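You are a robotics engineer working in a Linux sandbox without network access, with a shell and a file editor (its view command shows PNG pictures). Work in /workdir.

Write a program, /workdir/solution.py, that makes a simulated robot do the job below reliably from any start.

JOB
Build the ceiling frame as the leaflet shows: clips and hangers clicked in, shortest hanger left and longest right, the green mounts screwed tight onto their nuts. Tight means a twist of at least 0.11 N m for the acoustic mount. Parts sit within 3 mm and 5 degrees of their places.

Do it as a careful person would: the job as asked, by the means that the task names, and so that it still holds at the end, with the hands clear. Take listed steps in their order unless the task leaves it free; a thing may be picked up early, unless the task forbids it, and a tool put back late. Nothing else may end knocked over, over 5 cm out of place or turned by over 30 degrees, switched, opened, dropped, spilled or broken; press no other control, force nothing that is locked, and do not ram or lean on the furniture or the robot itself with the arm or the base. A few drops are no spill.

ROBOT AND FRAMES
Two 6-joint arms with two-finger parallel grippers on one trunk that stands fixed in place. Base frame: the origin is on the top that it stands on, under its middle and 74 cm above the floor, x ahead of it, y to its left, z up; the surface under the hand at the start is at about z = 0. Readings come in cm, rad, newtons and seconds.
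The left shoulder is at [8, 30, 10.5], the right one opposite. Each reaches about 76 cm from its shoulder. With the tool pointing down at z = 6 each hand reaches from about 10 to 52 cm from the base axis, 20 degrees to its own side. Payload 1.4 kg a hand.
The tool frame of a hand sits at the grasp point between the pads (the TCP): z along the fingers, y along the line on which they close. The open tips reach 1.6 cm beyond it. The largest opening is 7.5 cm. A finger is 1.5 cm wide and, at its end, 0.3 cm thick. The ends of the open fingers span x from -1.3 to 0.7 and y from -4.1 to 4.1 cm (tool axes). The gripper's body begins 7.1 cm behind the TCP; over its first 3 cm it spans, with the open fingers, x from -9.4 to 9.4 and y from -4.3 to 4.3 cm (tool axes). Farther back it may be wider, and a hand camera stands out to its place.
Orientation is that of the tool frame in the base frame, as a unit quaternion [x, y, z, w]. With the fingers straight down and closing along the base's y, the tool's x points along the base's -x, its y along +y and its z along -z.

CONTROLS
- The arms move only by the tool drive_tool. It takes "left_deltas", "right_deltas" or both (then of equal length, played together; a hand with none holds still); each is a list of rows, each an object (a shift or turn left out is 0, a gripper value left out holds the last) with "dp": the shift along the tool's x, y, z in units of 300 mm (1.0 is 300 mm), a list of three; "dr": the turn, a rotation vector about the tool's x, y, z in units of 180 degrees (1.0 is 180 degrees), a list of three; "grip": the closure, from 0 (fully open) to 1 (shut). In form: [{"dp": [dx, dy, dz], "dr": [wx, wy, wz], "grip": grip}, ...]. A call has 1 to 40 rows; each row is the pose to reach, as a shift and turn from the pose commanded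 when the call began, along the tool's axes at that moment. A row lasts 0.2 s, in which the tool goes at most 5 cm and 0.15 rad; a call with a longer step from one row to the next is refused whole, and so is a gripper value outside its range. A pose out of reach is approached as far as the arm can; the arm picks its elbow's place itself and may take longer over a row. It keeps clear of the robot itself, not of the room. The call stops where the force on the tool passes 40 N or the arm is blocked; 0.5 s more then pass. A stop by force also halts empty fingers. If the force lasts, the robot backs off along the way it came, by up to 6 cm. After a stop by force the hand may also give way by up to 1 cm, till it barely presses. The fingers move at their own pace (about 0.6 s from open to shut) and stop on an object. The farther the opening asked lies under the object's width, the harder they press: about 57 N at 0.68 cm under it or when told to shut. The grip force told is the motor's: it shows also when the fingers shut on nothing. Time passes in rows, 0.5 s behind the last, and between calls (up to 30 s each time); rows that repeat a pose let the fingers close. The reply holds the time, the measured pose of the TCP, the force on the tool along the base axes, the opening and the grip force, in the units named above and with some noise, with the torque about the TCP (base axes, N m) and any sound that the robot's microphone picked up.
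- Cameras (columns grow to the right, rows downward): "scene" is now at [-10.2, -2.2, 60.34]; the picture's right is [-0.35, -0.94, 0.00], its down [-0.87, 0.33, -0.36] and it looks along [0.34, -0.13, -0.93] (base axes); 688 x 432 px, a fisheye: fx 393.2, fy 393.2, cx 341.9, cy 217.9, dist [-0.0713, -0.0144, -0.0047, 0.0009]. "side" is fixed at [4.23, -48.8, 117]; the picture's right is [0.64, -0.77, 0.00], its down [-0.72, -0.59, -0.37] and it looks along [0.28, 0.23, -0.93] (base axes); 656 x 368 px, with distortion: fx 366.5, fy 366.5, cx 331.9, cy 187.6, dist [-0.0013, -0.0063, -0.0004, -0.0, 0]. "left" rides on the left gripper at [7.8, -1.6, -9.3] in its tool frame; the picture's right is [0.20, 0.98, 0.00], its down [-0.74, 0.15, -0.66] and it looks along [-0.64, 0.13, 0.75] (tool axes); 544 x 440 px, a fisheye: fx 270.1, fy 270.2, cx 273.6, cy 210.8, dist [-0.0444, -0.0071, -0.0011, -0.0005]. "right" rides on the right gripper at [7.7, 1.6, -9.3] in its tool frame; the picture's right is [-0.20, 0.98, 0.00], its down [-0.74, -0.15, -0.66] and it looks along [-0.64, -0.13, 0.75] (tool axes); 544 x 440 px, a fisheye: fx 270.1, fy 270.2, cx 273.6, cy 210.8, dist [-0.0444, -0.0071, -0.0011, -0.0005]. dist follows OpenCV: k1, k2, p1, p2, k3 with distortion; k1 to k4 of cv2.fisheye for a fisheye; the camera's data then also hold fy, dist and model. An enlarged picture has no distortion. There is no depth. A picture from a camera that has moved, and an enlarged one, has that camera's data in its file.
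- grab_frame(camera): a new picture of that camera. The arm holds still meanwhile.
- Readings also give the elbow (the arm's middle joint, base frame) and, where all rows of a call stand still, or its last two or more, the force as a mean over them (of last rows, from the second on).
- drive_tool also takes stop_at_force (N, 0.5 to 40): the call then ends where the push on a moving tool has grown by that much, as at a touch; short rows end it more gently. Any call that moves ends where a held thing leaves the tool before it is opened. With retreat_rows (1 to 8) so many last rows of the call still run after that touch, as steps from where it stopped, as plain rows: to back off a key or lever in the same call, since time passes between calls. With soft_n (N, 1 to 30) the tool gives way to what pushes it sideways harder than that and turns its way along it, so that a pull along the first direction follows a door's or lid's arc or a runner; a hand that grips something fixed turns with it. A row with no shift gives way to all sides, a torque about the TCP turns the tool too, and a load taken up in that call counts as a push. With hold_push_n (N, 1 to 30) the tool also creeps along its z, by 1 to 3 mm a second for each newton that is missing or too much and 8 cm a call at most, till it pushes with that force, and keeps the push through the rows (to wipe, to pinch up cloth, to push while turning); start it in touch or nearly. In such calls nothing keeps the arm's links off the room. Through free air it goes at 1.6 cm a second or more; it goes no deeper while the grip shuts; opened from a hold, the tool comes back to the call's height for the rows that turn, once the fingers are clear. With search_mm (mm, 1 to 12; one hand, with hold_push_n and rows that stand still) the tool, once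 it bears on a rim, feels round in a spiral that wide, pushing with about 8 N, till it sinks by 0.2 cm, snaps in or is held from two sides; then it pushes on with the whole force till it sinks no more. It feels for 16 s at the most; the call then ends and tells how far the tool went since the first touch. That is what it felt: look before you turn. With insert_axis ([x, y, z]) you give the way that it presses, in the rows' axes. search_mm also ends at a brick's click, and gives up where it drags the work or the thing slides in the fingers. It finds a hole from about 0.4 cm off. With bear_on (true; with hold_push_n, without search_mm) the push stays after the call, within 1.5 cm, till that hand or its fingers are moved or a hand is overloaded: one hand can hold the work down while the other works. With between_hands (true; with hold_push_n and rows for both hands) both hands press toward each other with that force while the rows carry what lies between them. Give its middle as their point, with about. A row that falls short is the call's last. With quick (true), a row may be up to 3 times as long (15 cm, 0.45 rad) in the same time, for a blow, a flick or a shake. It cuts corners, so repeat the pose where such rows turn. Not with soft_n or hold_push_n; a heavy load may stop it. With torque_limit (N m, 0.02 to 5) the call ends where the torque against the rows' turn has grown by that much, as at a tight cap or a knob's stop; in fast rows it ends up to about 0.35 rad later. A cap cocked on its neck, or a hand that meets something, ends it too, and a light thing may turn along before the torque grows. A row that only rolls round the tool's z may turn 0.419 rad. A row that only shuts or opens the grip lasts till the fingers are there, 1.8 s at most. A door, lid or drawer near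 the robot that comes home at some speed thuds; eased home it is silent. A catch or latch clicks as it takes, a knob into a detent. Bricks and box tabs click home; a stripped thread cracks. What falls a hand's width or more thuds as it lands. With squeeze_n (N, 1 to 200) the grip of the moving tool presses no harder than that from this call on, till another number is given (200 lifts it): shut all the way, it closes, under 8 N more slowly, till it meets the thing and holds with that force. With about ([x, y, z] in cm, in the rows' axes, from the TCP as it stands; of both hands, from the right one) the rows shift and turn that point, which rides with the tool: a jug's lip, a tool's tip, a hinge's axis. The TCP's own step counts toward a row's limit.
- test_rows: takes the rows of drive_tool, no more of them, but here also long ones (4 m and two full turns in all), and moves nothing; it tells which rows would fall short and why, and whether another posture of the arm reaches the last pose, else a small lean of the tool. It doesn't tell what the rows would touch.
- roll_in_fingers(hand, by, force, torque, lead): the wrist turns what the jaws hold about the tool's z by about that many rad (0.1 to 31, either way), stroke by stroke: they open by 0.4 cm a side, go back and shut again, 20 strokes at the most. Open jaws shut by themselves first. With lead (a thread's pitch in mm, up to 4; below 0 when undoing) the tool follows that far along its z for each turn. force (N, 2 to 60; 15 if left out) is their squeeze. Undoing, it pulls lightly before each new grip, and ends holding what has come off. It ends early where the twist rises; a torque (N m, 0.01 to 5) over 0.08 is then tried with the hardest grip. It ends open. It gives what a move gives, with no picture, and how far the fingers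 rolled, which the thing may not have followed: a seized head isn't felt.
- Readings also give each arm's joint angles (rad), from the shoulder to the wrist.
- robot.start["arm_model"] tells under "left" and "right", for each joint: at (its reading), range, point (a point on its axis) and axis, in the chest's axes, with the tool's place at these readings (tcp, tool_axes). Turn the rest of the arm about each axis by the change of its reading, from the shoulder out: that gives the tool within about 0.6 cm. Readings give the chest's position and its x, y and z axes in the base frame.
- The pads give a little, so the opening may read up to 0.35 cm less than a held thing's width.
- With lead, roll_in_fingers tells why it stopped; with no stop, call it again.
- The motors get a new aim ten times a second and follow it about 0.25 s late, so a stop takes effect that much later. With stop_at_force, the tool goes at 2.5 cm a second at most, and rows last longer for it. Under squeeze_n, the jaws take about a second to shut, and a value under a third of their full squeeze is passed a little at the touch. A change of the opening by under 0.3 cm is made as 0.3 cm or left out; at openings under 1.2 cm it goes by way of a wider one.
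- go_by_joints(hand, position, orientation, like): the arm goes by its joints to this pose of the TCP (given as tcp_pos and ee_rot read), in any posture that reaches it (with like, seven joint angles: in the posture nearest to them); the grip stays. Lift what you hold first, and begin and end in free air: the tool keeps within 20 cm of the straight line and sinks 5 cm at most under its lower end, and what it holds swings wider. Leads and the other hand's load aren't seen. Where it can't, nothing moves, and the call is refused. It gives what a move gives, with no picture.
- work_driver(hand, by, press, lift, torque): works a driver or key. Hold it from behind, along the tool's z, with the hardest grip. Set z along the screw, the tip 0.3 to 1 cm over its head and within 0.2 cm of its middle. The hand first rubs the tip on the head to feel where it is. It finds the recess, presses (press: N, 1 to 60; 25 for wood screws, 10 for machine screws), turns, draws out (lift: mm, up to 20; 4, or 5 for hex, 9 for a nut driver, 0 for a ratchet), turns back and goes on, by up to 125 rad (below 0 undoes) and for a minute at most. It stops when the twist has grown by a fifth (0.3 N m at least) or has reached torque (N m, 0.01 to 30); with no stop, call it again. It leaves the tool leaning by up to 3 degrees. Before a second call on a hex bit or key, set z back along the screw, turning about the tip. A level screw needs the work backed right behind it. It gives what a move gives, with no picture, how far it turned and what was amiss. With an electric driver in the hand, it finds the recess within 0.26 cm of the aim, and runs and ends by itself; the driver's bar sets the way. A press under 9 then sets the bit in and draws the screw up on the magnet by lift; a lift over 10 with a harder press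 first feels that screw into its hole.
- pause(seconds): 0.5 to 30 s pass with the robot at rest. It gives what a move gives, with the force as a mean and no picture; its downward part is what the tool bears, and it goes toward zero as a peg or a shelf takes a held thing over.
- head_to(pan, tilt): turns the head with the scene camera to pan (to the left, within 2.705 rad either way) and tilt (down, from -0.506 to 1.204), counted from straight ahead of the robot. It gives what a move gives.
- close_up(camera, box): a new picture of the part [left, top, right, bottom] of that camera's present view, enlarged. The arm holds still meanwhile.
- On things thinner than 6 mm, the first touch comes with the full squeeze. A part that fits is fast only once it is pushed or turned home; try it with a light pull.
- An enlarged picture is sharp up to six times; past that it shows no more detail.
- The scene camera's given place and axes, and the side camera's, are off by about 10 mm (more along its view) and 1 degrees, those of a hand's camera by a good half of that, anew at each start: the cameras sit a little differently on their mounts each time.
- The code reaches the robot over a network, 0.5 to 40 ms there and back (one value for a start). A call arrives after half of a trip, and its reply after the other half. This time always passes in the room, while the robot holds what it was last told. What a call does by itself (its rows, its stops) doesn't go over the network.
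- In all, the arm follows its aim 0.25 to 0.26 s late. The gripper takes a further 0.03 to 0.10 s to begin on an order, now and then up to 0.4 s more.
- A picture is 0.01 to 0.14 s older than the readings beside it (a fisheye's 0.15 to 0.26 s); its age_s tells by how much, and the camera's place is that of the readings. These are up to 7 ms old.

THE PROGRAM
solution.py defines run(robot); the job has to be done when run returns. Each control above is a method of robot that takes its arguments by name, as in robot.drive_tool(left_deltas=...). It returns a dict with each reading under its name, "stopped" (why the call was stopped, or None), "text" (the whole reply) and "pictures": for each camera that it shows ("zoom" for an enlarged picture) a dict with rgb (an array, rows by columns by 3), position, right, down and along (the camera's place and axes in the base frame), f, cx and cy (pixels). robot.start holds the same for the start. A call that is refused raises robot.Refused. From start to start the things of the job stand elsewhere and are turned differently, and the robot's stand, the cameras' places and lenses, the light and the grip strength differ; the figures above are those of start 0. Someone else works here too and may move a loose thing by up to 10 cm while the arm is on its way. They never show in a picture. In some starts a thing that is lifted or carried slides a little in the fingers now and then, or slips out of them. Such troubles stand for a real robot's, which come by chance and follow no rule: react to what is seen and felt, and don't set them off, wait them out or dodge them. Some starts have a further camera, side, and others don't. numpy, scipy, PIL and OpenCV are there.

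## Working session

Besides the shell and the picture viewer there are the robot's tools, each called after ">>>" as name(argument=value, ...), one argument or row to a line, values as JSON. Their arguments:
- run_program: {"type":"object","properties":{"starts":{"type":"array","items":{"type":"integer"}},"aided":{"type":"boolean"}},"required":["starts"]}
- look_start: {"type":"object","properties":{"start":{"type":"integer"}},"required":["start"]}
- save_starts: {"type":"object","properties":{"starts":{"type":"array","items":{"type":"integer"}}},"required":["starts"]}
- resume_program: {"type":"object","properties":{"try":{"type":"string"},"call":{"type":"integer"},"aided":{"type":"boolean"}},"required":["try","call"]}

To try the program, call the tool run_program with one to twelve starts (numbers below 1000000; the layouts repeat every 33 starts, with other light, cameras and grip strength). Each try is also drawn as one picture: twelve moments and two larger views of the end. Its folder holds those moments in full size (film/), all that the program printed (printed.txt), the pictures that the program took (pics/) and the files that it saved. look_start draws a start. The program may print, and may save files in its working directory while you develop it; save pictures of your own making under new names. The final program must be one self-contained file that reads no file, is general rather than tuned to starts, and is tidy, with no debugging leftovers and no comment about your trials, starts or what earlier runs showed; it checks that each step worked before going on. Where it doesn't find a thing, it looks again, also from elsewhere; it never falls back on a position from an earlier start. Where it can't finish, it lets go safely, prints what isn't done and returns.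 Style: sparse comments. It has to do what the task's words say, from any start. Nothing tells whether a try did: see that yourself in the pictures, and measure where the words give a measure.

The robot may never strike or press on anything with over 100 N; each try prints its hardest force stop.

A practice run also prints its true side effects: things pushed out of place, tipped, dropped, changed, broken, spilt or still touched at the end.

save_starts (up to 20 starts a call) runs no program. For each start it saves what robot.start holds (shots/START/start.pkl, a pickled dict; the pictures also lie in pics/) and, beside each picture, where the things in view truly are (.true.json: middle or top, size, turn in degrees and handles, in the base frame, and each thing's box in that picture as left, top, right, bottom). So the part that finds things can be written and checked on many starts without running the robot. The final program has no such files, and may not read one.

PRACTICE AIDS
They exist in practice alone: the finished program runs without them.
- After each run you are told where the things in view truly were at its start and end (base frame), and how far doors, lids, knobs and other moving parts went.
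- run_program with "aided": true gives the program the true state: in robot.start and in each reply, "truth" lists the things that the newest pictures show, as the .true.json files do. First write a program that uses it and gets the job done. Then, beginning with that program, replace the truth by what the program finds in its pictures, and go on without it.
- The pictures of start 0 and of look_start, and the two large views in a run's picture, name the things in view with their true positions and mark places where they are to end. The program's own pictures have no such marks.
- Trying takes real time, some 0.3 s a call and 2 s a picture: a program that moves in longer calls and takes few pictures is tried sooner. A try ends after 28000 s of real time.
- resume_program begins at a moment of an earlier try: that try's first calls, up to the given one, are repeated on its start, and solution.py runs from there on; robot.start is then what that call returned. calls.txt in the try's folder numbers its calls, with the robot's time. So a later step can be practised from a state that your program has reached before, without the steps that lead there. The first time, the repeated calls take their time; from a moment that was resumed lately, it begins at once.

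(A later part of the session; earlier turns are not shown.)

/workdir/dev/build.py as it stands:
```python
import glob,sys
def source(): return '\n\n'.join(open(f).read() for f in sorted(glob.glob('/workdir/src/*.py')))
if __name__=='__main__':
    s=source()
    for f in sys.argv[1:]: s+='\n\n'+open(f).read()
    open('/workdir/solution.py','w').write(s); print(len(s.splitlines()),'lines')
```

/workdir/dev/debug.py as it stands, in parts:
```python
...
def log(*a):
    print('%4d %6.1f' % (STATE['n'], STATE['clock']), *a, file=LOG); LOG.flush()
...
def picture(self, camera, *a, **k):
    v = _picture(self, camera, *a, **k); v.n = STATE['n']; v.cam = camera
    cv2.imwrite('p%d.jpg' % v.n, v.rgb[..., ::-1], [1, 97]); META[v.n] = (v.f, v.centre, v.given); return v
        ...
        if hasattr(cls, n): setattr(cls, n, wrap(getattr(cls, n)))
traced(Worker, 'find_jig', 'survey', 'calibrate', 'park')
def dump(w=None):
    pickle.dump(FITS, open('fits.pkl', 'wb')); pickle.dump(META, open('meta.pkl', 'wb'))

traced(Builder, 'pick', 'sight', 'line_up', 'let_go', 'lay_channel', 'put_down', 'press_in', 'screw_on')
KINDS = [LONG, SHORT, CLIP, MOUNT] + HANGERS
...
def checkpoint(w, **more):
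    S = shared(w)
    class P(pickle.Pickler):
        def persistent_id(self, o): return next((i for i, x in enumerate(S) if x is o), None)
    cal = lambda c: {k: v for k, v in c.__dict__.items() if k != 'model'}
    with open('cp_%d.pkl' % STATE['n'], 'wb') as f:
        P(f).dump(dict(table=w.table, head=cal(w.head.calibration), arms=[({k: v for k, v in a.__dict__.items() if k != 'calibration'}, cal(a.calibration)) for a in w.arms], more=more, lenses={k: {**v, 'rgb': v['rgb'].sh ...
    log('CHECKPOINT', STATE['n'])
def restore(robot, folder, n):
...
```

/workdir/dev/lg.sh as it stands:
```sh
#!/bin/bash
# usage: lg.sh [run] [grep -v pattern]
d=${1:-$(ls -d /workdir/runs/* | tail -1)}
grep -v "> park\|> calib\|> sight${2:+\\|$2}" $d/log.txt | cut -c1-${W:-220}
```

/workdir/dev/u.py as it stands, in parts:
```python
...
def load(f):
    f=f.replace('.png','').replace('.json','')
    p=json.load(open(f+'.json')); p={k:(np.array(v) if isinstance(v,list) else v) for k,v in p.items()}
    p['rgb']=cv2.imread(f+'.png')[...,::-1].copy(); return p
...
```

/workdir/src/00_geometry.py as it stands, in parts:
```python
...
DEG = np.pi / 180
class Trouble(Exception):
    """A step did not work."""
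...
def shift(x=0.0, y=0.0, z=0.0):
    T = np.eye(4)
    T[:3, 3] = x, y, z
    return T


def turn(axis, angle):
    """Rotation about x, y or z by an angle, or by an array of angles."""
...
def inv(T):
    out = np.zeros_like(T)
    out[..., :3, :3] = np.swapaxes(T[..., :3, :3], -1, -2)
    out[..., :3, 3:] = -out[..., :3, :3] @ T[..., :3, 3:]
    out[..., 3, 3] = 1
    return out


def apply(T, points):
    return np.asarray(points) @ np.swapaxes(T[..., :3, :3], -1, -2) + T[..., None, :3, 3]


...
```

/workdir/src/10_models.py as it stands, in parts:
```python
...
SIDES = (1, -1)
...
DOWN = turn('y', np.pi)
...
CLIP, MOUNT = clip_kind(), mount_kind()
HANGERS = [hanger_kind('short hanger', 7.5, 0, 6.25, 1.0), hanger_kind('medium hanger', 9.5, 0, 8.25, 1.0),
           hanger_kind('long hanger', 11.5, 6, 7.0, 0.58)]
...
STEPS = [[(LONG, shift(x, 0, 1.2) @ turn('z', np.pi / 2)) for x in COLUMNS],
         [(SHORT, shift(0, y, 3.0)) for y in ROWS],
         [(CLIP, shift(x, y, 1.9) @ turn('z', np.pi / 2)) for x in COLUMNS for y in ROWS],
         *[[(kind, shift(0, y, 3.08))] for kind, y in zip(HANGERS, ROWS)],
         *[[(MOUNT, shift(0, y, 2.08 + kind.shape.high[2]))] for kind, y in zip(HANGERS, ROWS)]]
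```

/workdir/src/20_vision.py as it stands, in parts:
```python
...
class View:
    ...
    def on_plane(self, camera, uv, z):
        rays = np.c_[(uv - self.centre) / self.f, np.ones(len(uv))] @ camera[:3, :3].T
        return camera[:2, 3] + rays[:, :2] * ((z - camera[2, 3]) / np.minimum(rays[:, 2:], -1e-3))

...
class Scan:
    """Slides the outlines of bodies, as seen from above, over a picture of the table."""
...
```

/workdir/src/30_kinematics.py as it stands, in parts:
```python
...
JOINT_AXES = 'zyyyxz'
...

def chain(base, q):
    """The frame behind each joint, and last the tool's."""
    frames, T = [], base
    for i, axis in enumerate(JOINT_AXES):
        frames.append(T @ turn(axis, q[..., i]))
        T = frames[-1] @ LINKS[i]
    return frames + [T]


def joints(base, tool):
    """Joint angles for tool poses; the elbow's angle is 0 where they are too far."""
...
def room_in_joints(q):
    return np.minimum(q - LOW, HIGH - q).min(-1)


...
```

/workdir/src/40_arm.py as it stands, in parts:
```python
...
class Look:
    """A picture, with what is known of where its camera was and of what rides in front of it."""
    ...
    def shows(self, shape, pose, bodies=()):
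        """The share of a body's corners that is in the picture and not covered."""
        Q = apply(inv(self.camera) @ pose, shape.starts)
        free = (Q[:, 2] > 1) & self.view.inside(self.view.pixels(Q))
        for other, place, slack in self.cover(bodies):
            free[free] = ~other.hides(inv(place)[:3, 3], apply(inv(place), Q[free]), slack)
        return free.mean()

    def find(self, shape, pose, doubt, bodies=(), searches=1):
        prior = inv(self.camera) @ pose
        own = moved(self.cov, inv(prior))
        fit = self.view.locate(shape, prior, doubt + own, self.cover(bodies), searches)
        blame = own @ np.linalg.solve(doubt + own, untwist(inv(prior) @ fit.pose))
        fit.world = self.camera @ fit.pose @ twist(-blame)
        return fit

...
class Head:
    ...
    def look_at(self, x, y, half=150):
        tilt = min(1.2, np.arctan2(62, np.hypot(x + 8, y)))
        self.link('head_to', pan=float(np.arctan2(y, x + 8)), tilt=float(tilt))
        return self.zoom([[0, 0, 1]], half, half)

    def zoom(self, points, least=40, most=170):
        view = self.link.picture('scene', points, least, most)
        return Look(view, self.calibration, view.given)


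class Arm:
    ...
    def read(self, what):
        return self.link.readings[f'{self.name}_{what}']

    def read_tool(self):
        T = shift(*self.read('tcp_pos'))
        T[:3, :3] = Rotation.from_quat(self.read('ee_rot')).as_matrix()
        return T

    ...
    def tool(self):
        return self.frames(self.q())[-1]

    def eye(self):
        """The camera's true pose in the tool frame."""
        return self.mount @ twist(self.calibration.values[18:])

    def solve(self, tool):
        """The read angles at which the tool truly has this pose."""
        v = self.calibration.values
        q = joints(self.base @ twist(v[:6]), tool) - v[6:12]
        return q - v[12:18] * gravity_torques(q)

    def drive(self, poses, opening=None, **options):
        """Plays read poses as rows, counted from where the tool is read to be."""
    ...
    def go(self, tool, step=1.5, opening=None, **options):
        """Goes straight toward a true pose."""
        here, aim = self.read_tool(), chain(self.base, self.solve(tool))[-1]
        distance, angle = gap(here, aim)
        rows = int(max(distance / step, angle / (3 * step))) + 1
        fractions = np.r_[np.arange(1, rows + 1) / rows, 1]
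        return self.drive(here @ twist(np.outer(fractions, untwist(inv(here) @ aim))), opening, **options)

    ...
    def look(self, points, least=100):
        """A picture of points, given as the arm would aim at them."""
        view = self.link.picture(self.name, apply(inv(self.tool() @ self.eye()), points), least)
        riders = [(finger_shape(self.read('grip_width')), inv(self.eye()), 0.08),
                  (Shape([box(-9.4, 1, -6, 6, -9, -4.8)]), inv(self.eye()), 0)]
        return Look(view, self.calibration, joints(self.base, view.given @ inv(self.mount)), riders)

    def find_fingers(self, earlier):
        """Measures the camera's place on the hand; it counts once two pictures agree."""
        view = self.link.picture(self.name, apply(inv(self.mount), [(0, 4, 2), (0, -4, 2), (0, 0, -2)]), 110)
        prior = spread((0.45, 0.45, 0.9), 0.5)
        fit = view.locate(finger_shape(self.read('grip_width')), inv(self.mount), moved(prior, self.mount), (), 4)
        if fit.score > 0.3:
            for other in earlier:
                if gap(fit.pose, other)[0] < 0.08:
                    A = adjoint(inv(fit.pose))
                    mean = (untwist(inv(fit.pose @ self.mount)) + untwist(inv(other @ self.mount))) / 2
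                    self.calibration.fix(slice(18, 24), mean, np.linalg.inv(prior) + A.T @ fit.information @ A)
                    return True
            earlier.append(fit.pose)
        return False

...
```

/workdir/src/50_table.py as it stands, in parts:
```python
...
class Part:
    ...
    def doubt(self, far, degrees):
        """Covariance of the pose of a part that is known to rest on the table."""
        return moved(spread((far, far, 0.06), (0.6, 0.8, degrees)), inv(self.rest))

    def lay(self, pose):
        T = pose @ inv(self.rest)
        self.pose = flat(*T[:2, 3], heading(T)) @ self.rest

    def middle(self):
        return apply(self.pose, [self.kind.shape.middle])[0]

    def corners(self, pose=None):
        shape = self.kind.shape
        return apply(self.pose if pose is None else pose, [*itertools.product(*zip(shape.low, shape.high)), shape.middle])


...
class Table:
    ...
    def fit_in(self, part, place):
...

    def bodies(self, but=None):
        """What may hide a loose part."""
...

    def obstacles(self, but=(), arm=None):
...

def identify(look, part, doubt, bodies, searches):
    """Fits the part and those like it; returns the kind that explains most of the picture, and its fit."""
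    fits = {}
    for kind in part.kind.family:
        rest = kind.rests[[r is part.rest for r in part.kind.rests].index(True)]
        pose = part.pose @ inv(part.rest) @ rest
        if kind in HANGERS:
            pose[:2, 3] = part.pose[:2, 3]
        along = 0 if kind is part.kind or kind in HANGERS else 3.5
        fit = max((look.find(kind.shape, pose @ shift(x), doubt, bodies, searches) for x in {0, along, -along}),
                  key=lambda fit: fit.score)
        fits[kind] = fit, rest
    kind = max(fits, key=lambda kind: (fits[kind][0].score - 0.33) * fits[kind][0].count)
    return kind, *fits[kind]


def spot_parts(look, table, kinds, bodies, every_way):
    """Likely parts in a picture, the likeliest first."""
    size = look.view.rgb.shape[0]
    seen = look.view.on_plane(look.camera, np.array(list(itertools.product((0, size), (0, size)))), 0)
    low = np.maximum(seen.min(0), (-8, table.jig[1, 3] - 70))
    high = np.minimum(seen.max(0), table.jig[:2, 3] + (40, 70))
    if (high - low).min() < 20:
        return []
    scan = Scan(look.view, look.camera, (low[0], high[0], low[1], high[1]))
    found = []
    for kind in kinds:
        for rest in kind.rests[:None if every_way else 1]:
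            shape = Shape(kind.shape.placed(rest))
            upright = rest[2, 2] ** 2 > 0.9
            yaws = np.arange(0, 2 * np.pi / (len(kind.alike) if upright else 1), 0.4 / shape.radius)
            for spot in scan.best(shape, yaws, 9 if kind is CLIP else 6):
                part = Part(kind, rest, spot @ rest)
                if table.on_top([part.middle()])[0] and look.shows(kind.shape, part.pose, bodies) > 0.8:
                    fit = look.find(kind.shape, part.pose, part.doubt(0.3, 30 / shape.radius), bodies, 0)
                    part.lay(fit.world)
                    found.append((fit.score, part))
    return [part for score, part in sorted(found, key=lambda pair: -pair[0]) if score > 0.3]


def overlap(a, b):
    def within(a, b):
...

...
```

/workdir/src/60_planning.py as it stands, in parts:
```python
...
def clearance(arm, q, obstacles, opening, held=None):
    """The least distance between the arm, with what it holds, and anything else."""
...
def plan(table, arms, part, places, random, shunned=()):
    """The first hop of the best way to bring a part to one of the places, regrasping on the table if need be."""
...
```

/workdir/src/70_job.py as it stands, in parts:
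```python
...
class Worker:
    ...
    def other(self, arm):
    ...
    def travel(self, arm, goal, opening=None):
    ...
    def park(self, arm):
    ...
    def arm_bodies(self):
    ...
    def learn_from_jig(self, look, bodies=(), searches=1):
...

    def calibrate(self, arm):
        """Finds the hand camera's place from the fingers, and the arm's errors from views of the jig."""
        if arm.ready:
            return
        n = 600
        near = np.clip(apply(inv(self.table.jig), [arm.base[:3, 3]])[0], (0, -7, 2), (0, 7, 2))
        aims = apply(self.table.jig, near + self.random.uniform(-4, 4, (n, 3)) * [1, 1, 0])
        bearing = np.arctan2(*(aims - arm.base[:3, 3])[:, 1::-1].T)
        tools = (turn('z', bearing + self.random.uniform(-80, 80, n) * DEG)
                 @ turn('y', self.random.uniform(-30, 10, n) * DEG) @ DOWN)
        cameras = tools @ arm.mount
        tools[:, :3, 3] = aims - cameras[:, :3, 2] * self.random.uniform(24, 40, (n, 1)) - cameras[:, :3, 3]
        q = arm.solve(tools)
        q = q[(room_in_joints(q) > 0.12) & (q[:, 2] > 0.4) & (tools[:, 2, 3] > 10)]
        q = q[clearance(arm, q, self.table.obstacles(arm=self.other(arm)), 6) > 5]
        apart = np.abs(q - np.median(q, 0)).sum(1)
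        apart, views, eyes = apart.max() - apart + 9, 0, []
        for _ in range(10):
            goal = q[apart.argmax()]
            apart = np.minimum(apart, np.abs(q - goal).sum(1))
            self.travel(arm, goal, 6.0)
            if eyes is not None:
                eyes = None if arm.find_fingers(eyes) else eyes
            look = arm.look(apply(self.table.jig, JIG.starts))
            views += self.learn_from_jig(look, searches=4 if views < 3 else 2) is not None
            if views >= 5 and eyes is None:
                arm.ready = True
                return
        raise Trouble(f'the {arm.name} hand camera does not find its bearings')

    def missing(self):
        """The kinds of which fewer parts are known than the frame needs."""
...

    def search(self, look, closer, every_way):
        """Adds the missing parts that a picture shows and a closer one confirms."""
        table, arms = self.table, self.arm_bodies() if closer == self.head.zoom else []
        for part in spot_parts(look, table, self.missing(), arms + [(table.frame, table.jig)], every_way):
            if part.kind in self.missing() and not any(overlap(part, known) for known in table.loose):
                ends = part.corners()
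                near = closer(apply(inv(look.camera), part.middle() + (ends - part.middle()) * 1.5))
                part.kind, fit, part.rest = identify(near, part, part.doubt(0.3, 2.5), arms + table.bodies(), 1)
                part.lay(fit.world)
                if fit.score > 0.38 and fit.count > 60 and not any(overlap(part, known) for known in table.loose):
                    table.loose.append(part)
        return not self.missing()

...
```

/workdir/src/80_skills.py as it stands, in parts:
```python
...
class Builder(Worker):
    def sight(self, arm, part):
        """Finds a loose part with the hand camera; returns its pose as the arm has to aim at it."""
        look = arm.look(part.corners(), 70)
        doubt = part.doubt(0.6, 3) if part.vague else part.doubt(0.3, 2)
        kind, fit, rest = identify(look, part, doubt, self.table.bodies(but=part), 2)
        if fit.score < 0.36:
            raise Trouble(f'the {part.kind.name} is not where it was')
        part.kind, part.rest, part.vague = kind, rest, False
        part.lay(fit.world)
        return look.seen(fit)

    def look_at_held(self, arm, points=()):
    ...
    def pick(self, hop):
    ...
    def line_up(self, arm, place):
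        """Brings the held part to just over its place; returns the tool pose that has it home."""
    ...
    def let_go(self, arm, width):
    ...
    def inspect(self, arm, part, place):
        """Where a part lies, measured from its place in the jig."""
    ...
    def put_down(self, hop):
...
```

```bash
cd /workdir && W=200 dev/lg.sh "" "drive r [2-4]  \[" | head -44; python3 - <<'E'
import pickle,numpy as np,glob
np.set_printoptions(precision=2,suppress=True,linewidth=170)
R,J,q0=pickle.load(open(sorted(glob.glob('/workdir/runs/*'))[-1]+'/k.pkl','rb'))
C=np.array([r[0] for r in R]); Q=np.array([r[1] for r in R])-q0; W=np.array([r[3] for r in R]); tau=W@J
for j in range(6):
    i=slice(7+8*j,15+8*j); print(j,np.polyfit((C-Q)[:,j],tau[:,j],1),'def',(C-Q)[i,j]*1000,'tau',tau[i,j])
E
```

```text
 260  307.2  . pause r 0 {'seconds': 0.5} [ 28.51 -12.5    8.5 ] F [ 0.3  0.9 -0.2] M [-0.01 -0.04  0.01] w 5.28 56.3  
 262  309.4    OFF start [0.09 1.44 3.94] [-11.84  -0.08  -0.01]
 263  312.8  . drive r 14 {'stop_at_force': 8} [ 28.6  -12.49   5.65] F [-0.6  0.6  0.2] M [-0.05  0.    0.03] w 5.28 56.1  
 263  312.8    OFF in [0.06 0.1  0.62] [-0.67 -0.47 -0.07]
 264  314.7  . drive r 7  [ 28.46 -12.51   8.13] F [-0.1 -0.1 -0.7] M [ 0.02 -0.02 -0.02] w 5.28 56.2  
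 266  317.0    OFF start [-0.02  0.89  3.96] [-11.87   0.03   0.21]
 267  320.3  . drive r 14 {'stop_at_force': 8} [ 28.64 -12.71   5.69] F [0.  0.2 0. ] M [0.02 0.06 0.01] w 5.28 56.4  
 267  320.3    OFF in [ 0.1  -0.13  0.66] [ 0.22 -0.01 -0.05]
 268  322.2  . drive r 7  [ 28.43 -12.61   8.13] F [-0.4 -0.4 -1.2] M [ 0.05  0.01 -0.01] w 5.28 56.0  
 270  324.5    OFF start [ 0.02 -0.81  3.96] [12.11 -0.07 -0.3 ]
 271  327.8  . drive r 14 {'stop_at_force': 8} [ 28.47 -12.49   5.71] F [0.8 0.2 0.1] M [-0.06  0.   -0.02] w 5.28 56.2  
 271  327.8    OFF in [-0.07  0.09  0.68] [ 0.11 -0.35  0.18]
 272  329.8  . drive r 7  [ 28.61 -12.49   8.01] F [-0.6  0.2 -1.2] M [-0.03 -0.02  0.03] w 5.28 55.9  
 274  332.0    OFF start [-0.01 -1.4   3.89] [11.86  0.17 -0.19]
 275  335.4  . drive r 14 {'stop_at_force': 8} [ 28.56 -12.58   5.73] F [1.3 1.2 0.6] M [ 0.01  0.07 -0.06] w 5.28 55.9  
 275  335.4    OFF in [ 0.02 -0.    0.7 ] [ 0.67 -0.57  0.07]
 276  337.3  . drive r 7  [ 28.36 -12.72   8.08] F [-1.  -0.2 -1.9] M [-0.01 -0.04  0.  ] w 5.28 56.4  
 279  340.5    OFF start [0.08 1.06 3.84] [-12.2    0.14  -0.14]
 280  343.8  . drive r 14 {'stop_at_force': 8} [ 28.6  -12.68   5.44] F [1.3 1.2 1. ] M [ 0.02  0.03 -0.02] w 5.28 56.5  
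 280  343.8    OFF in [ 0.07 -0.1   0.41] [-0.02  0.11  0.29]
 281  345.1    OFF home [-0.06 -0.01 -0.12] [-0.   -0.12  0.06]
 282  346.7  . drive r 5  [ 28.48 -12.59   4.92] F [ 0.2 -0.8  1.9] M [0.03 0.02 0.02] w 5.28 56.0  
 283  348.2  . drive r 5  [ 28.5  -12.6    4.87] F [ 0.  -1.6  4.2] M [-0.01  0.06 -0.03] w 5.28 56.6  
 283  348.2    OFF push [-0.03 -0.02 -0.16] [ 0.   -0.12 -0.05]
 284  349.7  . drive r 5  [ 28.57 -12.67   4.82] F [-0.2 -0.5  8.2] M [ 0.05  0.07 -0.01] w 5.28 56.3  
 284  349.7    OFF push [ 0.04 -0.09 -0.21] [-0.11 -0.12 -0.17]
 285  351.2  . drive r 5  [ 28.53 -12.63   4.78] F [ 1.  -1.3 12.6] M [0.04 0.08 0.04] w 5.28 56.4  
 285  351.2    OFF push [ 0.   -0.05 -0.25] [-0.33 -0.24 -0.18]
 286  352.8  . drive r 5  [ 28.54 -12.63   4.74] F [ 0.6  0.4 16.7] M [ 0.   -0.02  0.04] w 5.28 56.2  
 286  352.8    OFF push [ 0.01 -0.05 -0.29] [-0.33 -0.24 -0.18]
 287  354.3  . drive r 5  [ 28.57 -12.67   4.62] F [-0.8 -1.1 19.3] M [0.26 0.07 0.  ] w 5.28 55.6  heard: snap
 287  354.3    OFF push [ 0.04 -0.09 -0.41] [-0.34 -0.12 -0.18]
 288  355.8  . drive r 5  [ 28.58 -12.69   4.59] F [ 0.7 -0.6 23.8] M [ 0.17  0.08 -0.01] w 5.28 55.6  
 288  355.8    OFF push [ 0.05 -0.11 -0.44] [-0.34 -0.12 -0.18]
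 289  357.4  . drive r 5  [ 28.54 -12.65   4.59] F [ 2.1 -1.4 24.1] M [ 0.18  0.2  -0.13] w 5.28 56.4  
 290  358.9  . drive r 5  [ 28.52 -12.62   4.59] F [ 2.7 -3.5 23.9] M [ 0.45  0.2  -0.18] w 5.28 56.6  
 291  360.4  . drive r 5  [ 28.54 -12.64   4.58] F [ 0.3 -1.3 23.1] M [ 0.19  0.15 -0.08] w 5.28 55.9  
 292  361.9  . drive r 5  [ 28.58 -12.68   4.58] F [ 1.2 -0.1 23.3] M [ 0.04  0.22 -0.02] w 5.28 56.6  
 293  363.5  . drive r 5  [ 28.65 -12.79   4.61] F [ 0.9  2.  23.9] M [-0.29  0.22  0.14] w 5.28 55.9  
 294  365.0  . drive r 5  [ 28.68 -12.81   4.61] F [-2.2  0.6 22.6] M [-0.14 -0.03  0.16] w 5.28 56.6  
 295  366.5  . drive r 5  [ 28.66 -12.79   4.62] F [ 0.1 -0.2 23.4] M [-0.24  0.09  0.09] w 5.28 56.1  
 296  368.1  . drive r 5  [ 28.59 -12.68   4.61] F [ 0.8  0.3 23.3] M [-0.13  0.02  0.04] w 5.28 56.1  
 297  369.6  . drive r 5  [ 28.58 -12.69   4.59] F [-0.3 -0.2 25. ] M [0.02 0.04 0.01] w 5.28 56.8  
 298  371.1  . drive r 5  [ 28.54 -12.7    4.49] F [-1.  -0.7 26.8] M [ 0.28 -0.15  0.05] w 5.28 56.0  
0 [-50.56  -0.04] def [ 11.58  22.45  11.54   0.93  -4.21 -15.26  -3.25   3.99] tau [-0.81 -1.44 -0.42 -0.25  0.43  0.68  0.03 -0.03]
1 [-76.96  -0.44] def [84.4  90.08 82.3  72.59 66.37 54.69 64.09 75.15] tau [-6.54 -7.26 -6.64 -6.06 -5.56 -4.66 -5.5  -5.84]
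2 [-77.94  -0.2 ] def [65.72 69.27 63.97 55.36 46.75 36.37 48.34 58.25] tau [-5.19 -5.7  -4.99 -4.17 -4.13 -3.08 -4.04 -5.09]
3 [-8.18  0.21] def [ -34.4     2.58  -36.1   -69.95 -107.44 -146.08 -107.6   -68.96] tau [0.4  0.08 0.68 0.67 1.09 1.07 1.39 0.74]
4 [-10.18  -0.03] def [ 90.99 128.23  90.99  52.09  18.23 -16.24  16.55  52.66] tau [-0.88 -1.22 -1.2  -0.48 -0.24  0.02 -0.28 -0.58]
5 [-8.26 -0.05] def [ 35.09  69.98  31.68  -5.03 -40.87 -76.76 -38.32  -3.61] tau [-0.33 -0.59 -0.27 -0.02  0.27  0.65  0.32  0.01]
```

```bash
cd /workdir && cat src/80_skills.py | sed -n 1,200p | wc -l && sed -n '/def drive/,/def look/p' src/40_arm.py
```

```text
107
    def drive(self, poses, opening=None, **options):
        """Plays read poses as rows, counted from where the tool is read to be."""
        origin = self.read_tool()
        for first in range(0, len(poses), 40):
            steps = untwist(inv(origin) @ poses[first:first + 40])
            rows = [{'dp': (x[:3] / 30).tolist(), 'dr': (x[3:] / np.pi).tolist()} for x in steps]
            if opening is not None:
                rows[0]['grip'] = float(np.clip(1 - opening / 7.5, 0, 1))
            reply = self.link('drive_tool', **{f'{self.name}_deltas': rows}, **options)
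            if reply['stopped']:
                break
            origin = poses[first:first + 40][-1]
        return reply

    def follow(self, path, step=4.0, opening=None, **options):
        """Moves through read joint angles, step cm a row at most."""
        poses = chain(self.base, between(path, 0.01))[-1]
        distance, angle = gap(poses[:-1], poses[1:])
        run = np.r_[0, np.cumsum(np.maximum(distance / step, angle / min(7.0, 2.5 * step)))]
        marks = np.linspace(0, run[-1], int(run[-1]) + 2)[1:]
        marks = np.r_[marks[:-1], marks[-1] - 0.3 * marks[0], marks[-1]] if run[-1] > 1 else marks
        q = np.stack([np.interp(marks, run, column) for column in between(path, 0.01).T], 1)
        return self.drive(chain(self.base, q)[-1], opening, **options)

    def go(self, tool, step=1.5, opening=None, **options):
        """Goes straight toward a true pose."""
        here, aim = self.read_tool(), chain(self.base, self.solve(tool))[-1]
        distance, angle = gap(here, aim)
        rows = int(max(distance / step, angle / (3 * step))) + 1
        fractions = np.r_[np.arange(1, rows + 1) / rows, 1]
        return self.drive(here @ twist(np.outer(fractions, untwist(inv(here) @ aim))), opening, **options)

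    def reach(self, tool, step=1.5, within=0.1, **options):
        """Goes to a true pose and corrects what the soft joints leave; tells whether it got there."""
        for _ in range(4):
            if self.go(tool, step, **options)['stopped']:
                return False
            off = np.linalg.norm((self.tool() - tool)[:3, 3] * (1, 1, 0.5))
            if off < within:
                break
        return off < within + 0.15

    def grip(self, opening, **options):
        self.drive(np.array([self.read_tool()] * 2), opening, **options)
        return self.read('grip_width')

    def look(self, points, least=100):
```

```bash
cd /workdir && python3 - <<'E'
s=open('src/40_arm.py').read()
s=s.replace('''    def drive(self, poses, opening=None, **options):
        """Plays read poses as rows, counted from where the tool is read to be."""
        origin = self.read_tool()
''','''    def drive(self, poses, opening=None, origin=None, **options):
        """Plays read poses as rows, counted from origin or else from where the tool is read to be."""
        origin = self.read_tool() if origin is None else origin
''')
s=s.replace('''    def grip(self, opening''','''    def trace(self, tools, opening=None, **options):
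        """Plays true poses as rows."""
        return self.drive(chain(self.base, self.solve(np.array(tools)))[-1], opening, **options)

    def push(self, q, before, after):
        """Changes the downward force of the tool, which rests at q, by straining the soft joints."""
        frames = chain(self.base, q)
        levers = [T[:3, 'xyz'.index(axis)] @ np.cross(frames[6][:3, 3] - T[:3, 3], (0, 0, -0.01))
                  for T, axis in zip(frames, JOINT_AXES)]
        forces = np.r_[np.linspace(before, after, int(abs(after - before) / 2) + 2), after]
        poses = chain(self.base, q + np.outer(forces, levers / STIFFNESS))[-1]
        return self.drive(poses[1:], origin=poses[0])

    def grip(self, opening''')
open('src/40_arm.py','w').write(s)
s=open('src/30_kinematics.py').read()
s=s.replace("\n\n\ndef chain(","\nSTIFFNESS = np.array([80, 80, 80, 10, 10, 10.0])  # N m / rad\n\n\ndef chain(",1)
open('src/30_kinematics.py','w').write(s)
s=open('src/80_skills.py').read()
s+='''
    def press_home(self, arm):
        """Pushes harder and harder till the held part snaps in."""
        q, force, snapped = arm.q(), 0, False
        while not snapped and force < 42:
            reply = arm.push(q, force, force + 6)
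            force, snapped = force + 6, 'snap' in reply['text']
            if reply['stopped']:
                return snapped
        arm.push(q, force, 0)
        return snapped

    def hook_in(self, arm, goal):
        """Tilts the clip, lays its lower leg against the short channel and rights it over the other side."""
        way = [(0.35, 3.6, 6), (0.35, 3.5, 12), (0.35, 3.0, 12), (0.35, 2.6, 12), (0.35, 2.35, 12), (0, 2.35, 12),
               (-0.3, 2.35, 12), (-0.6, 2.35, 12), (-0.6, 2.35, 12), (-0.6, 2.25, 8), (-0.6, 2.1, 4),
               (-0.6, 1.9, 0), (-0.5, 1.5, 0), (-0.2, 1.1, 0), (0, 0.7, 0), (0, 0.4, 0)]
        clip = arm.held.in_hand
        ways = [np.array([goal @ clip @ shift(s * (2.45 + out), 0, up) @ turn('y', s * tilt * DEG)
                          @ shift(-2.45 * s) @ inv(clip) for out, up, tilt in way]) for s in SIDES]
        arm.trace(max(ways, key=lambda tools: room_in_joints(arm.solve(tools)).min()), stop_at_force=8)

    def click_in(self, hop, place):
        arm = hop.arm
        goal = self.line_up(arm, place)
        if hop.part.kind is CLIP:
            self.hook_in(arm, goal)
        arm.go(shift(z=-0.2) @ goal, step=0.3, stop_at_force=8)
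        log('SEATED', (arm.tool() - goal)[:3, 3])
        log('SNAP', self.press_home(arm), (arm.tool() - goal)[:3, 3])
        self.let_go(arm, hop.part.kind.widths[hop.grasp])
        self.inspect(arm, hop.part, place)
'''
open('src/80_skills.py','w').write(s)
E
sed -i "s/'press_in', 'screw_on'/'click_in', 'screw_on'/" dev/debug.py
cat > exp/t2.py <<'E'
def run(robot):
    try:
        w,_=restore(robot,'016_start2',242); t=w.table
        for step in STEPS[:7]:
            places=[p for _,p in step if not any(f.place is p for f in t.fitted)]; kind=step[0][0]
            while places:
                hop=min(filter(None,(plan(t,w.arms,p,places,w.random) for p in t.loose if p.kind is kind)),key=lambda h:h.cost)
                arm=hop.arm; T=hop.target[1]@kind.grasps[hop.grasp]; log('HOP',kind.name,arm.name,hop.part.middle(),T[:3,3],'lean %.0f'%(np.arccos(-T[2,2])/DEG),hop.place is not None)
                w.pick(hop); place=inv(t.jig)@hop.target[1]
                if hop.place is None: w.put_down(hop)
                elif kind is MOUNT:
                    goal=w.line_up(arm,place); w.link('pause',seconds=0.5); checkpoint(w,goal=goal,hop=hop,place=place); return
                else:
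                    w.click_in(hop,place); t.fit_in(hop.part,hop.place); places=[p for p in places if p is not hop.place]
                w.link('pause',seconds=0.5); checkpoint(w)
    except Exception: traceback.print_exc(file=sys.stdout)
    finally: dump()
E
python3 dev/build.py dev/debug.py exp/t2.py
```

```text
1485 lines
```

>>> resume_program(
  try="016_start2",
  call=242,
)

```text
start 2: the program ran to its end; ended at 333 s after 34 calls; force stops 0; side effects: none; picture: runs/019_start2/film.png
truly, at the start (base frame, cm): long channel middle [28.2, -24.1, 0.9], turned 9.0 degrees; long channel middle [29.7, -34.3, 0.9], turned -2.0 degrees; short channel middle [14.1, -6.1, 0.9], turned 82.0 degrees; short channel middle [22.3, 21.0, 0.9], turned 12.0 degrees; short channel middle [36.6, 36.2, 0.9], turned -4.0 degrees; saddle clip middle [16.6, -49.6, 1.6], turned -125.0 degrees; saddle clip middle [22.9, -58.5, 1.6], turned -149.0 degrees; saddle clip middle [34.9, -50.6, 1.6], turned 21.0 degrees; saddle clip middle [25.0, -50.0, 1.6], turned -116.0 degrees; saddle clip middle [51.0, -37.6, 1.6], turned -80.0 degrees; saddle clip middle [53.4, -47.1, 1.6], turned 157.0 degrees; short hanger middle [38.0, 47.2, 1.3], turned -28.0 degrees; medium hanger middle [27.9, 50.5, 1.3], turned -110.0 degrees; long hanger middle [18.1, 45.4, 1.0], turned -52.0 degrees; acoustic mount middle [44.0, 20.5, 1.5], turned 54.0 degrees; acoustic mount middle [46.3, 28.3, 1.5], turned -105.0 degrees
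truly, at the end (base frame, cm): long channel middle [43.2, -2.0, 2.1], turned 90.0 degrees; long channel middle [28.8, -1.9, 2.1], turned 90.0 degrees; short channel middle [35.9, -12.5, 3.9], turned 0.0 degrees; short channel middle [36.0, -2.0, 3.9], turned 0.0 degrees; short channel middle [36.0, 8.5, 3.9], turned 0.0 degrees; saddle clip middle [16.6, -49.6, 1.6], turned -125.0 degrees; saddle clip middle [28.6, -59.1, 1.6], turned -149.0 degrees; saddle clip middle [34.9, -50.6, 1.6], turned 21.0 degrees; saddle clip middle [28.8, -12.4, 3.5], turned -90.0 degrees; saddle clip middle [51.0, -37.6, 1.6], turned -80.0 degrees; saddle clip middle [53.4, -47.1, 1.6], turned 157.0 degrees; short hanger middle [38.0, 47.2, 1.3], turned -28.0 degrees; medium hanger middle [27.9, 50.5, 1.3], turned -110.0 degrees; long hanger middle [18.1, 45.4, 1.0], turned -52.0 degrees; acoustic mount middle [44.0, 20.5, 1.5], turned 54.0 degrees; acoustic mount middle [46.3, 28.3, 1.5], turned -105.0 degrees
Traceback (most recent call last):
  File "solution.py", line 1477, in run
    w.pick(hop); place=inv(t.jig)@hop.target[1]
    ~~~~~~^^^^^
  File "solution.py", line 1433, in g
    try: return fn(self, *a, **k)
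                ~~^^^^^^^^^^^^^^^
  File "solution.py", line 1287, in pick
    seen = self.sight(arm, part)
  File "solution.py", line 1433, in g
    try: return fn(self, *a, **k)
                ~~^^^^^^^^^^^^^^^
  File "solution.py", line 1264, in sight
    raise Trouble(f'the {part.kind.name} is not where it was')
<run_path>.Trouble: the clip is not where it was
```

```bash
cd /workdir && W=150 dev/lg.sh "" " \. [^h]*$\| fit .*\(frame\|clip\)\|> let\|> line\|> pick\|> click\|right hand"
```

```text
 243  285.3 HOP clip right [ 25.51 -48.79   1.54] [ 28.85 -10.91   5.09] lean 6 True
 259  305.8 LINEUP [-0.38  0.22  3.21] [-0.07  0.4   0.37]
 264  310.2 LINEUP [-0.02  0.06  3.49] [0.12 0.15 0.14]
 266  317.0 SEATED [ 0.18 -0.    0.02]
 269  321.6  . drive r 5  [ 29.   -12.57   4.64] F [ 0.3 -0.5 19.4] M [0.12 0.19 0.06] w 5.28 57.5 heard: snap
 270  324.3 SNAP True [ 0.14  0.04 -0.09]
 273  326.8 INSPECT clip 0.53 0.59 [-0.   -0.12 -0.14  0.64  0.09  0.07]
 274  328.5 CHECKPOINT 274
 274  328.5 HOP clip right [ 23.32 -57.34   1.54] [28.86 -0.41  5.09] lean 6 True
 276  333.3 ! trouble in sight the clip is not where it was
 276  333.3 ! trouble in pick the clip is not where it was
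```

```bash
cd /workdir && python3 - <<'E'
s=open('src/70_job.py').read()
old=s[s.index("    def calibrate(self, arm):"):s.index("        apart = np.abs(q - np.median")]
s=s.replace(old,'''    def viewpoints(self, arm, aim, near, far):
        """Joint angles from which the hand camera sees aim past the fingers, the steepest view first."""
        yaw, out, aside, roll = self.random.uniform((-15, -50, -30, -115), (15, 15, 30, 115), (1500, 4)).T * DEG
        bearing = np.arctan2(*(aim - arm.base[:3, 3])[1::-1])
        tools = turn('z', bearing + yaw) @ turn('y', out) @ turn('x', aside) @ turn('z', roll) @ DOWN
        cameras = tools @ arm.mount @ turn('x', 10 * DEG)
        tools[:, :3, 3] = aim - cameras[:, :3, 2] * self.random.uniform(near, far, (1500, 1)) - cameras[:, :3, 3]
        q = arm.solve(tools)
        good = (room_in_joints(q) > 0.12) & (q[:, 2] > 0.4) & (tools[:, 2, 3] > 8) & (cameras[:, 2, 2] < -0.5)
        q = q[good][np.argsort(cameras[good, 2, 2])]
        return q[clearance(arm, q, self.table.obstacles(arm=self.other(arm)), 7.5) > 4] if len(q) else q

    def view(self, aim, near=20, far=30, arm=None):
        """Takes a hand to where its camera looks at aim; returns the arm, or None if neither gets there."""
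        for arm in [arm] if arm else sorted(self.arms, key=lambda arm: -arm.side * aim[1]):
            self.park(self.other(arm))
            q = self.viewpoints(arm, aim, near, far)[:20]
            if len(q):
                self.calibrate(arm)
                self.travel(arm, q[np.abs(q - arm.q()).sum(1).argmin()], 7.5)
                return arm

    def calibrate(self, arm):
        """Finds the hand camera's place from the fingers, and the arm's errors from views of the jig."""
        if arm.ready:
            return
        near = np.clip(apply(inv(self.table.jig), [arm.base[:3, 3]]), (0, -7, 2), (0, 7, 2))
        q = self.viewpoints(arm, apply(self.table.jig, near)[0], 24, 40)
''')
old=s[s.index("    def search(self"):]
s=s.replace(old,'''    def search(self, look, closer, every_way, around=None):
        """Adds the missing parts that a picture shows and a closer one confirms."""
        table, by_head = self.table, closer == self.head.zoom
        arms = self.arm_bodies() if by_head else []
        for part in spot_parts(look, table, self.missing(), arms + [(table.frame, table.jig)], every_way, around):
            if part.kind in self.missing() and not any(overlap(part, known) for known in table.loose):
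                near = closer(part.middle() + (part.corners() - part.middle()) * 1.3)
                if recognise(near, part, arms + table.bodies()) and not any(overlap(part, p) for p in table.loose):
                    part.vague = by_head
                    table.loose.append(part)
        return not self.missing()

    def confirm(self):
        """Looks with the hand cameras at what the head alone has seen, and forgets what is not there."""
        table = self.table
        while vague := [part for part in table.loose if part.vague]:
            first = max(vague, key=lambda part: part.middle()[1])
            first.vague = False
            arm = self.view(first.middle())
            for part in vague if arm else ():
                if part is first or arm.has_in_view(part):
                    look = arm.look(part.corners(), 50)
                    if part is first or look.shows(part.kind.shape, part.pose, table.bodies(but=part)) > 0.8:
                        if not recognise(look, part, table.bodies(but=part), 0.6):
                            table.loose.remove(part)
                        part.vague = False

    def search_by_hand(self, spots):
        for spot in spots:
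            aim = np.r_[spot[:2], 1.0]
            arm = self.view(aim, 24, 34)
            if arm and self.search(arm.look([aim], 200), lambda points: arm.look(points, 50), True, aim):
                return True

    def search_by_head(self, tiles, every_way):
        for tile in tiles:
            look = self.head.look_at(*tile)
            if len(self.head.calibration.poses) < 6:
                self.learn_from_jig(look, self.arm_bodies())
            if self.search(look, self.head.zoom, every_way):
                return True

    def survey(self, near=None):
        """Looks over the table, from the place near outward, till no part is missing."""
        x, y = self.table.jig[:2, 3]
        tiles = [(x - 8, y)] + [(u, y + v) for v in (22, 48, -22, -48) for u in (18, 50)]
        spots = [(u, y + v * s) for s in SIDES for v in (56, 42, 27) for u in (14, 32, 50)]
        spots += [(x - 21, y + 10), (x - 21, y - 10)]
        if near is not None:
            if self.search_by_hand([near]):
                return
            tiles = [near[:2]] + sorted(tiles, key=lambda tile: np.linalg.norm(tile - near[:2]))
            spots.sort(key=lambda spot: np.linalg.norm(spot - near[:2]))
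        for arm in self.arms:
            self.park(arm)
        self.search_by_head(tiles, near is not None)
        self.confirm()
        if self.missing():
            self.search_by_hand(spots)
''')
open('src/70_job.py','w').write(s)

s=open('src/50_table.py').read()
old=s[s.index("def identify("):s.index("    scan = Scan(")]
s=s.replace(old,'''def recognise(look, part, bodies, far=0.3):
    """Fits the part and those like it, and makes it the one that explains most of the picture."""
    fits = {}
    for kind in part.kind.family:
        rest = kind.rests[[r is part.rest for r in part.kind.rests].index(True)]
        pose = part.pose @ inv(part.rest) @ rest
        if kind in HANGERS:
            pose[:2, 3] = part.pose[:2, 3]
        along = 0 if kind is part.kind or kind in HANGERS else 3.5
        fits[kind] = max((look.find(kind.shape, pose @ shift(x), part.doubt(far, 2.5), bodies)
                          for x in {0, along, -along}), key=lambda fit: fit.score), rest
    kind = max(fits, key=lambda kind: (fits[kind][0].score - 0.33) * fits[kind][0].count)
    fit, rest = fits[kind]
    if fit.score > 0.38 and fit.count > 60:
        part.kind, part.rest = kind, rest
        part.lay(fit.world)
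        return fit


def spot_parts(look, table, kinds, bodies, every_way, around=None):
    """Likely parts in a picture, the likeliest first."""
    size = look.view.rgb.shape[0]
    seen = look.view.on_plane(look.camera, np.array(list(itertools.product((0, size), (0, size)))), 0)
    if around is not None:
        seen = around[:2] + np.array([[-28], [28]])
    low = np.maximum(seen.min(0), (-8, table.jig[1, 3] - 70))
    high = np.minimum(seen.max(0), table.jig[:2, 3] + (40, 70))
    if (high - low).min() < 20:
        return []
''')
open('src/50_table.py','w').write(s)

s=open('src/40_arm.py').read()
s=s.replace('''        return self.zoom([[0, 0, 1]], half, half)

    def zoom(self, points, least=40, most=170):
        view = self.link.picture('scene', points, least, most)
        return Look(view, self.calibration, view.given)
''','''        view = self.link.picture('scene', [[0, 0, 1]], half, half)
        self.look = Look(view, self.calibration, view.given)
        return self.look

    def zoom(self, points):
        view = self.link.picture('scene', apply(inv(self.look.camera), points), 40)
        return Look(view, self.calibration, view.given)
''')
s=s.replace("apply(inv(self.tool() @ self.eye()), points), least)","apply(inv(self.tool() @ self.eye()), points), least, 200)")
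s=s.replace('''    def find_fingers(''','''    def has_in_view(self, part):
        camera = self.tool() @ self.eye()
        x, y, z = apply(inv(camera), part.corners()).T
        sight = camera[:3, 3] - part.middle()
        return ((np.abs(x) < 0.9 * z) & (y > -0.8 * z) & (y < 0.15 * z)).all() and np.linalg.norm(sight) < 1.5 * sight[2]

    def find_fingers(''')
open('src/40_arm.py','w').write(s)

s=open('src/80_skills.py').read()
old=s[s.index("        look = arm.look(part.corners(), 70)\n        doubt"):s.index("        return look.seen(fit)\n")]
s=s.replace(old,'''        look = arm.look(part.corners(), 70)
        fit = recognise(look, part, self.table.bodies(but=part), 0.6 if part.vague else 0.4)
        if not fit:
            self.table.loose.remove(part)
            self.lost = part.middle()
            raise Trouble(f'the {part.kind.name} is not where it was')
        part.vague = False
''')
open('src/80_skills.py','w').write(s)
E
sed -i "s/traced(Worker, 'find_jig', 'survey', 'calibrate', 'park')/traced(Worker, 'find_jig', 'survey', 'confirm', 'search_by_hand', 'search_by_head')/" dev/debug.py
cat > exp/t2.py <<'E'
def run(robot):
    try:
        w,_=restore(robot,'019_start2',274); t=w.table
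        for step in STEPS[:7]:
            places=[p for _,p in step if not any(f.place is p for f in t.fitted)]; kind=step[0][0]
            while places:
                hop=min(filter(None,(plan(t,w.arms,p,places,w.random) for p in t.loose if p.kind is kind)),key=lambda h:h.cost)
                arm=hop.arm; T=hop.target[1]@kind.grasps[hop.grasp]; log('HOP',kind.name,arm.name,hop.part.middle(),T[:3,3],'lean %.0f'%(np.arccos(-T[2,2])/DEG),hop.place is not None)
                try: w.pick(hop)
                except Trouble as e:
                    if not w.missing(): raise
                    w.survey(w.lost); continue
                place=inv(t.jig)@hop.target[1]
                if hop.place is None: w.put_down(hop)
                elif kind is MOUNT:
                    goal=w.line_up(arm,place); w.link('pause',seconds=0.5); checkpoint(w,goal=goal,hop=hop,place=place); return
                else:
                    w.click_in(hop,place); t.fit_in(hop.part,hop.place); places=[p for p in places if p is not hop.place]
                w.link('pause',seconds=0.5); checkpoint(w)
    except Exception: traceback.print_exc(file=sys.stdout)
    finally: dump()
E
python3 dev/build.py dev/debug.py exp/t2.py
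```

```text
1535 lines
```

>>> resume_program(
  try="019_start2",
  call=274,
)

```text
start 2: the program ran to its end; ended at 537 s after 154 calls; force stops 0; side effects: none; picture: runs/020_start2/film.png
truly, at the start (base frame, cm): long channel middle [28.2, -24.1, 0.9], turned 9.0 degrees; long channel middle [29.7, -34.3, 0.9], turned -2.0 degrees; short channel middle [14.1, -6.1, 0.9], turned 82.0 degrees; short channel middle [22.3, 21.0, 0.9], turned 12.0 degrees; short channel middle [36.6, 36.2, 0.9], turned -4.0 degrees; saddle clip middle [16.6, -49.6, 1.6], turned -125.0 degrees; saddle clip middle [22.9, -58.5, 1.6], turned -149.0 degrees; saddle clip middle [34.9, -50.6, 1.6], turned 21.0 degrees; saddle clip middle [25.0, -50.0, 1.6], turned -116.0 degrees; saddle clip middle [51.0, -37.6, 1.6], turned -80.0 degrees; saddle clip middle [53.4, -47.1, 1.6], turned 157.0 degrees; short hanger middle [38.0, 47.2, 1.3], turned -28.0 degrees; medium hanger middle [27.9, 50.5, 1.3], turned -110.0 degrees; long hanger middle [18.1, 45.4, 1.0], turned -52.0 degrees; acoustic mount middle [44.0, 20.5, 1.5], turned 54.0 degrees; acoustic mount middle [46.3, 28.3, 1.5], turned -105.0 degrees
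truly, at the end (base frame, cm): long channel middle [43.1, -1.9, 2.1], turned 90.0 degrees; long channel middle [28.8, -2.0, 2.1], turned 90.0 degrees; short channel middle [35.9, -12.5, 3.9], turned 0.0 degrees; short channel middle [36.0, -2.0, 3.9], turned 0.0 degrees; short channel middle [36.0, 8.6, 3.9], turned 0.0 degrees; saddle clip middle [16.6, -49.6, 1.6], turned -125.0 degrees; saddle clip middle [28.8, -2.0, 3.5], turned -91.0 degrees; saddle clip middle [43.1, -12.4, 3.5], turned 91.0 degrees; saddle clip middle [28.7, -12.4, 3.6], turned -90.0 degrees; saddle clip middle [28.8, 8.5, 3.6], turned -90.0 degrees; saddle clip middle [43.1, 8.6, 3.5], turned -91.0 degrees; short hanger middle [38.0, 47.2, 1.3], turned -28.0 degrees; medium hanger middle [27.9, 50.5, 1.3], turned -110.0 degrees; long hanger middle [18.1, 45.4, 1.0], turned -52.0 degrees; acoustic mount middle [44.0, 20.5, 1.5], turned 54.0 degrees; acoustic mount middle [46.3, 28.3, 1.5], turned -105.0 degrees
Traceback (most recent call last):
  File "solution.py", line 1521, in run
    hop=min(filter(None,(plan(t,w.arms,p,places,w.random) for p in t.loose if p.kind is kind)),key=lambda h:h.cost)
ValueError: min() iterable argument is empty
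```

```bash
cd /workdir && W=150 dev/lg.sh "" " \. [^h]*$\| fit .*\(frame\|clip\)\|> let\|> line\|> pick\|> click\|CHECKP\|'stop_at"
```

```text
 275  329.9 HOP clip right [ 23.32 -57.34   1.54] [28.86 -0.41  5.09] lean 6 True
 293  353.0 LINEUP [-0.25  0.18  3.08] [0.3  0.19 0.58]
 298  357.4 LINEUP [0.02 0.02 3.61] [ 0.08 -0.11  0.07]
 300  363.4 SEATED [-0.05  0.    1.69]
 305  371.0  . drive r 5  [28.97 -2.42  4.66] F [-1.  -0.7 19. ] M [ 0.9  -0.4  -0.08] w 5.28 56.3 heard: snap
 306  375.0 SNAP True [ 0.09 -0.05  0.39]
 309  377.9 INSPECT clip 0.52 0.66 [ 0.02 -0.04 -0.06  0.45  0.44 -0.64]
 310  379.6 HOP clip right [ 35.45 -49.26   1.54] [ 43.25 -10.93   5.09] lean 6 True
 312  384.3 ! trouble in sight the clip is not where it was
 312  384.3 ! trouble in pick the clip is not where it was
 312  384.3 > survey 
 312  384.3 > search_by_hand 
 315  386.6 HOP clip right [ 41.68 -50.13   1.54] [ 43.13 -10.93   5.08] lean 12 True
 329  402.4 LINEUP [-0.07  0.2   3.35] [-0.41  0.28  0.22]
 334  406.8 LINEUP [-0.17  0.28  3.3 ] [0.17 0.07 0.08]
 338  410.2 LINEUP [ 0.07 -0.12  3.55] [-0.53 -0.24 -0.52]
 340  416.0 SEATED [ 0.11 -0.05  0.07]
 343  420.6  . drive r 5  [ 43.18 -12.71   5.32] F [-0.8 -0.4 17.9] M [-0.02  0.08  0.  ] w 5.28 56.4 heard: snap
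 344  423.3 SNAP True [ 0.07  0.09 -0.06]
 347  425.8 INSPECT clip 0.57 0.76 [-0.03 -0.06 -0.08  0.49 -0.16  0.43]
 348  427.5 HOP clip right [ 51.69 -36.39   1.54] [28.76 10.09  5.08] lean 12 True
 363  445.4 LINEUP [-0.37  0.11  3.33] [0.27 0.33 0.64]
 366  448.0 LINEUP [-0.14  0.09  3.4 ] [0.03 0.38 0.19]
 368  449.7 LINEUP [0.01 0.01 3.39] [-0.03  0.05 -0.01]
 370  453.3 SEATED [ 0.08 -0.18  2.87]
 377  463.6  . drive r 5  [28.93  7.94  7.66] F [-0.6  0.4  3.4] M [ 0.05 -0.08  0.  ] w 5.28 57.0 stops so far: 1 | stopped in row 3 (right hand): th
 377  463.6 SNAP False [ 0.14 -0.17  2.78]
 380  466.1 INSPECT clip 0.54 0.70 [ 0.01 -0.08  0.05  0.5   0.31 -0.24]
 381  467.9 HOP clip right [ 53.87 -45.72   1.54] [16.11  8.83  3.81] lean 18 False
 389  478.4 > put_down 
 393  487.1 DOWN [-0.03  0.02  0.02]
 396  490.6 HOP clip left [16.24  9.1   1.54] [43.16 10.07  5.08] lean 12 True
 412  513.1 LINEUP [0.07 0.21 3.24] [-0.06  0.57  0.27]
 415  515.6 LINEUP [0.07 0.15 3.46] [0.07 0.03 0.15]
 417  517.2 LINEUP [-0.08 -0.    3.36] [0.15 0.03 0.2 ]
 419  523.2 SEATED [0.13 0.04 0.09]
 423  529.3  . drive l 5  [43.14  9.12  4.38] F [-0.3  0.8 23.4] M [0.14 0.03 0.01] w 5.28 56.6 heard: snap | stops so far: 1
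 424  532.7 SNAP True [ 0.17  0.09 -0.07]
 427  535.1 INSPECT clip 0.51 0.74 [-0.06  0.07 -0.06 -0.4   0.42 -0.72]
```

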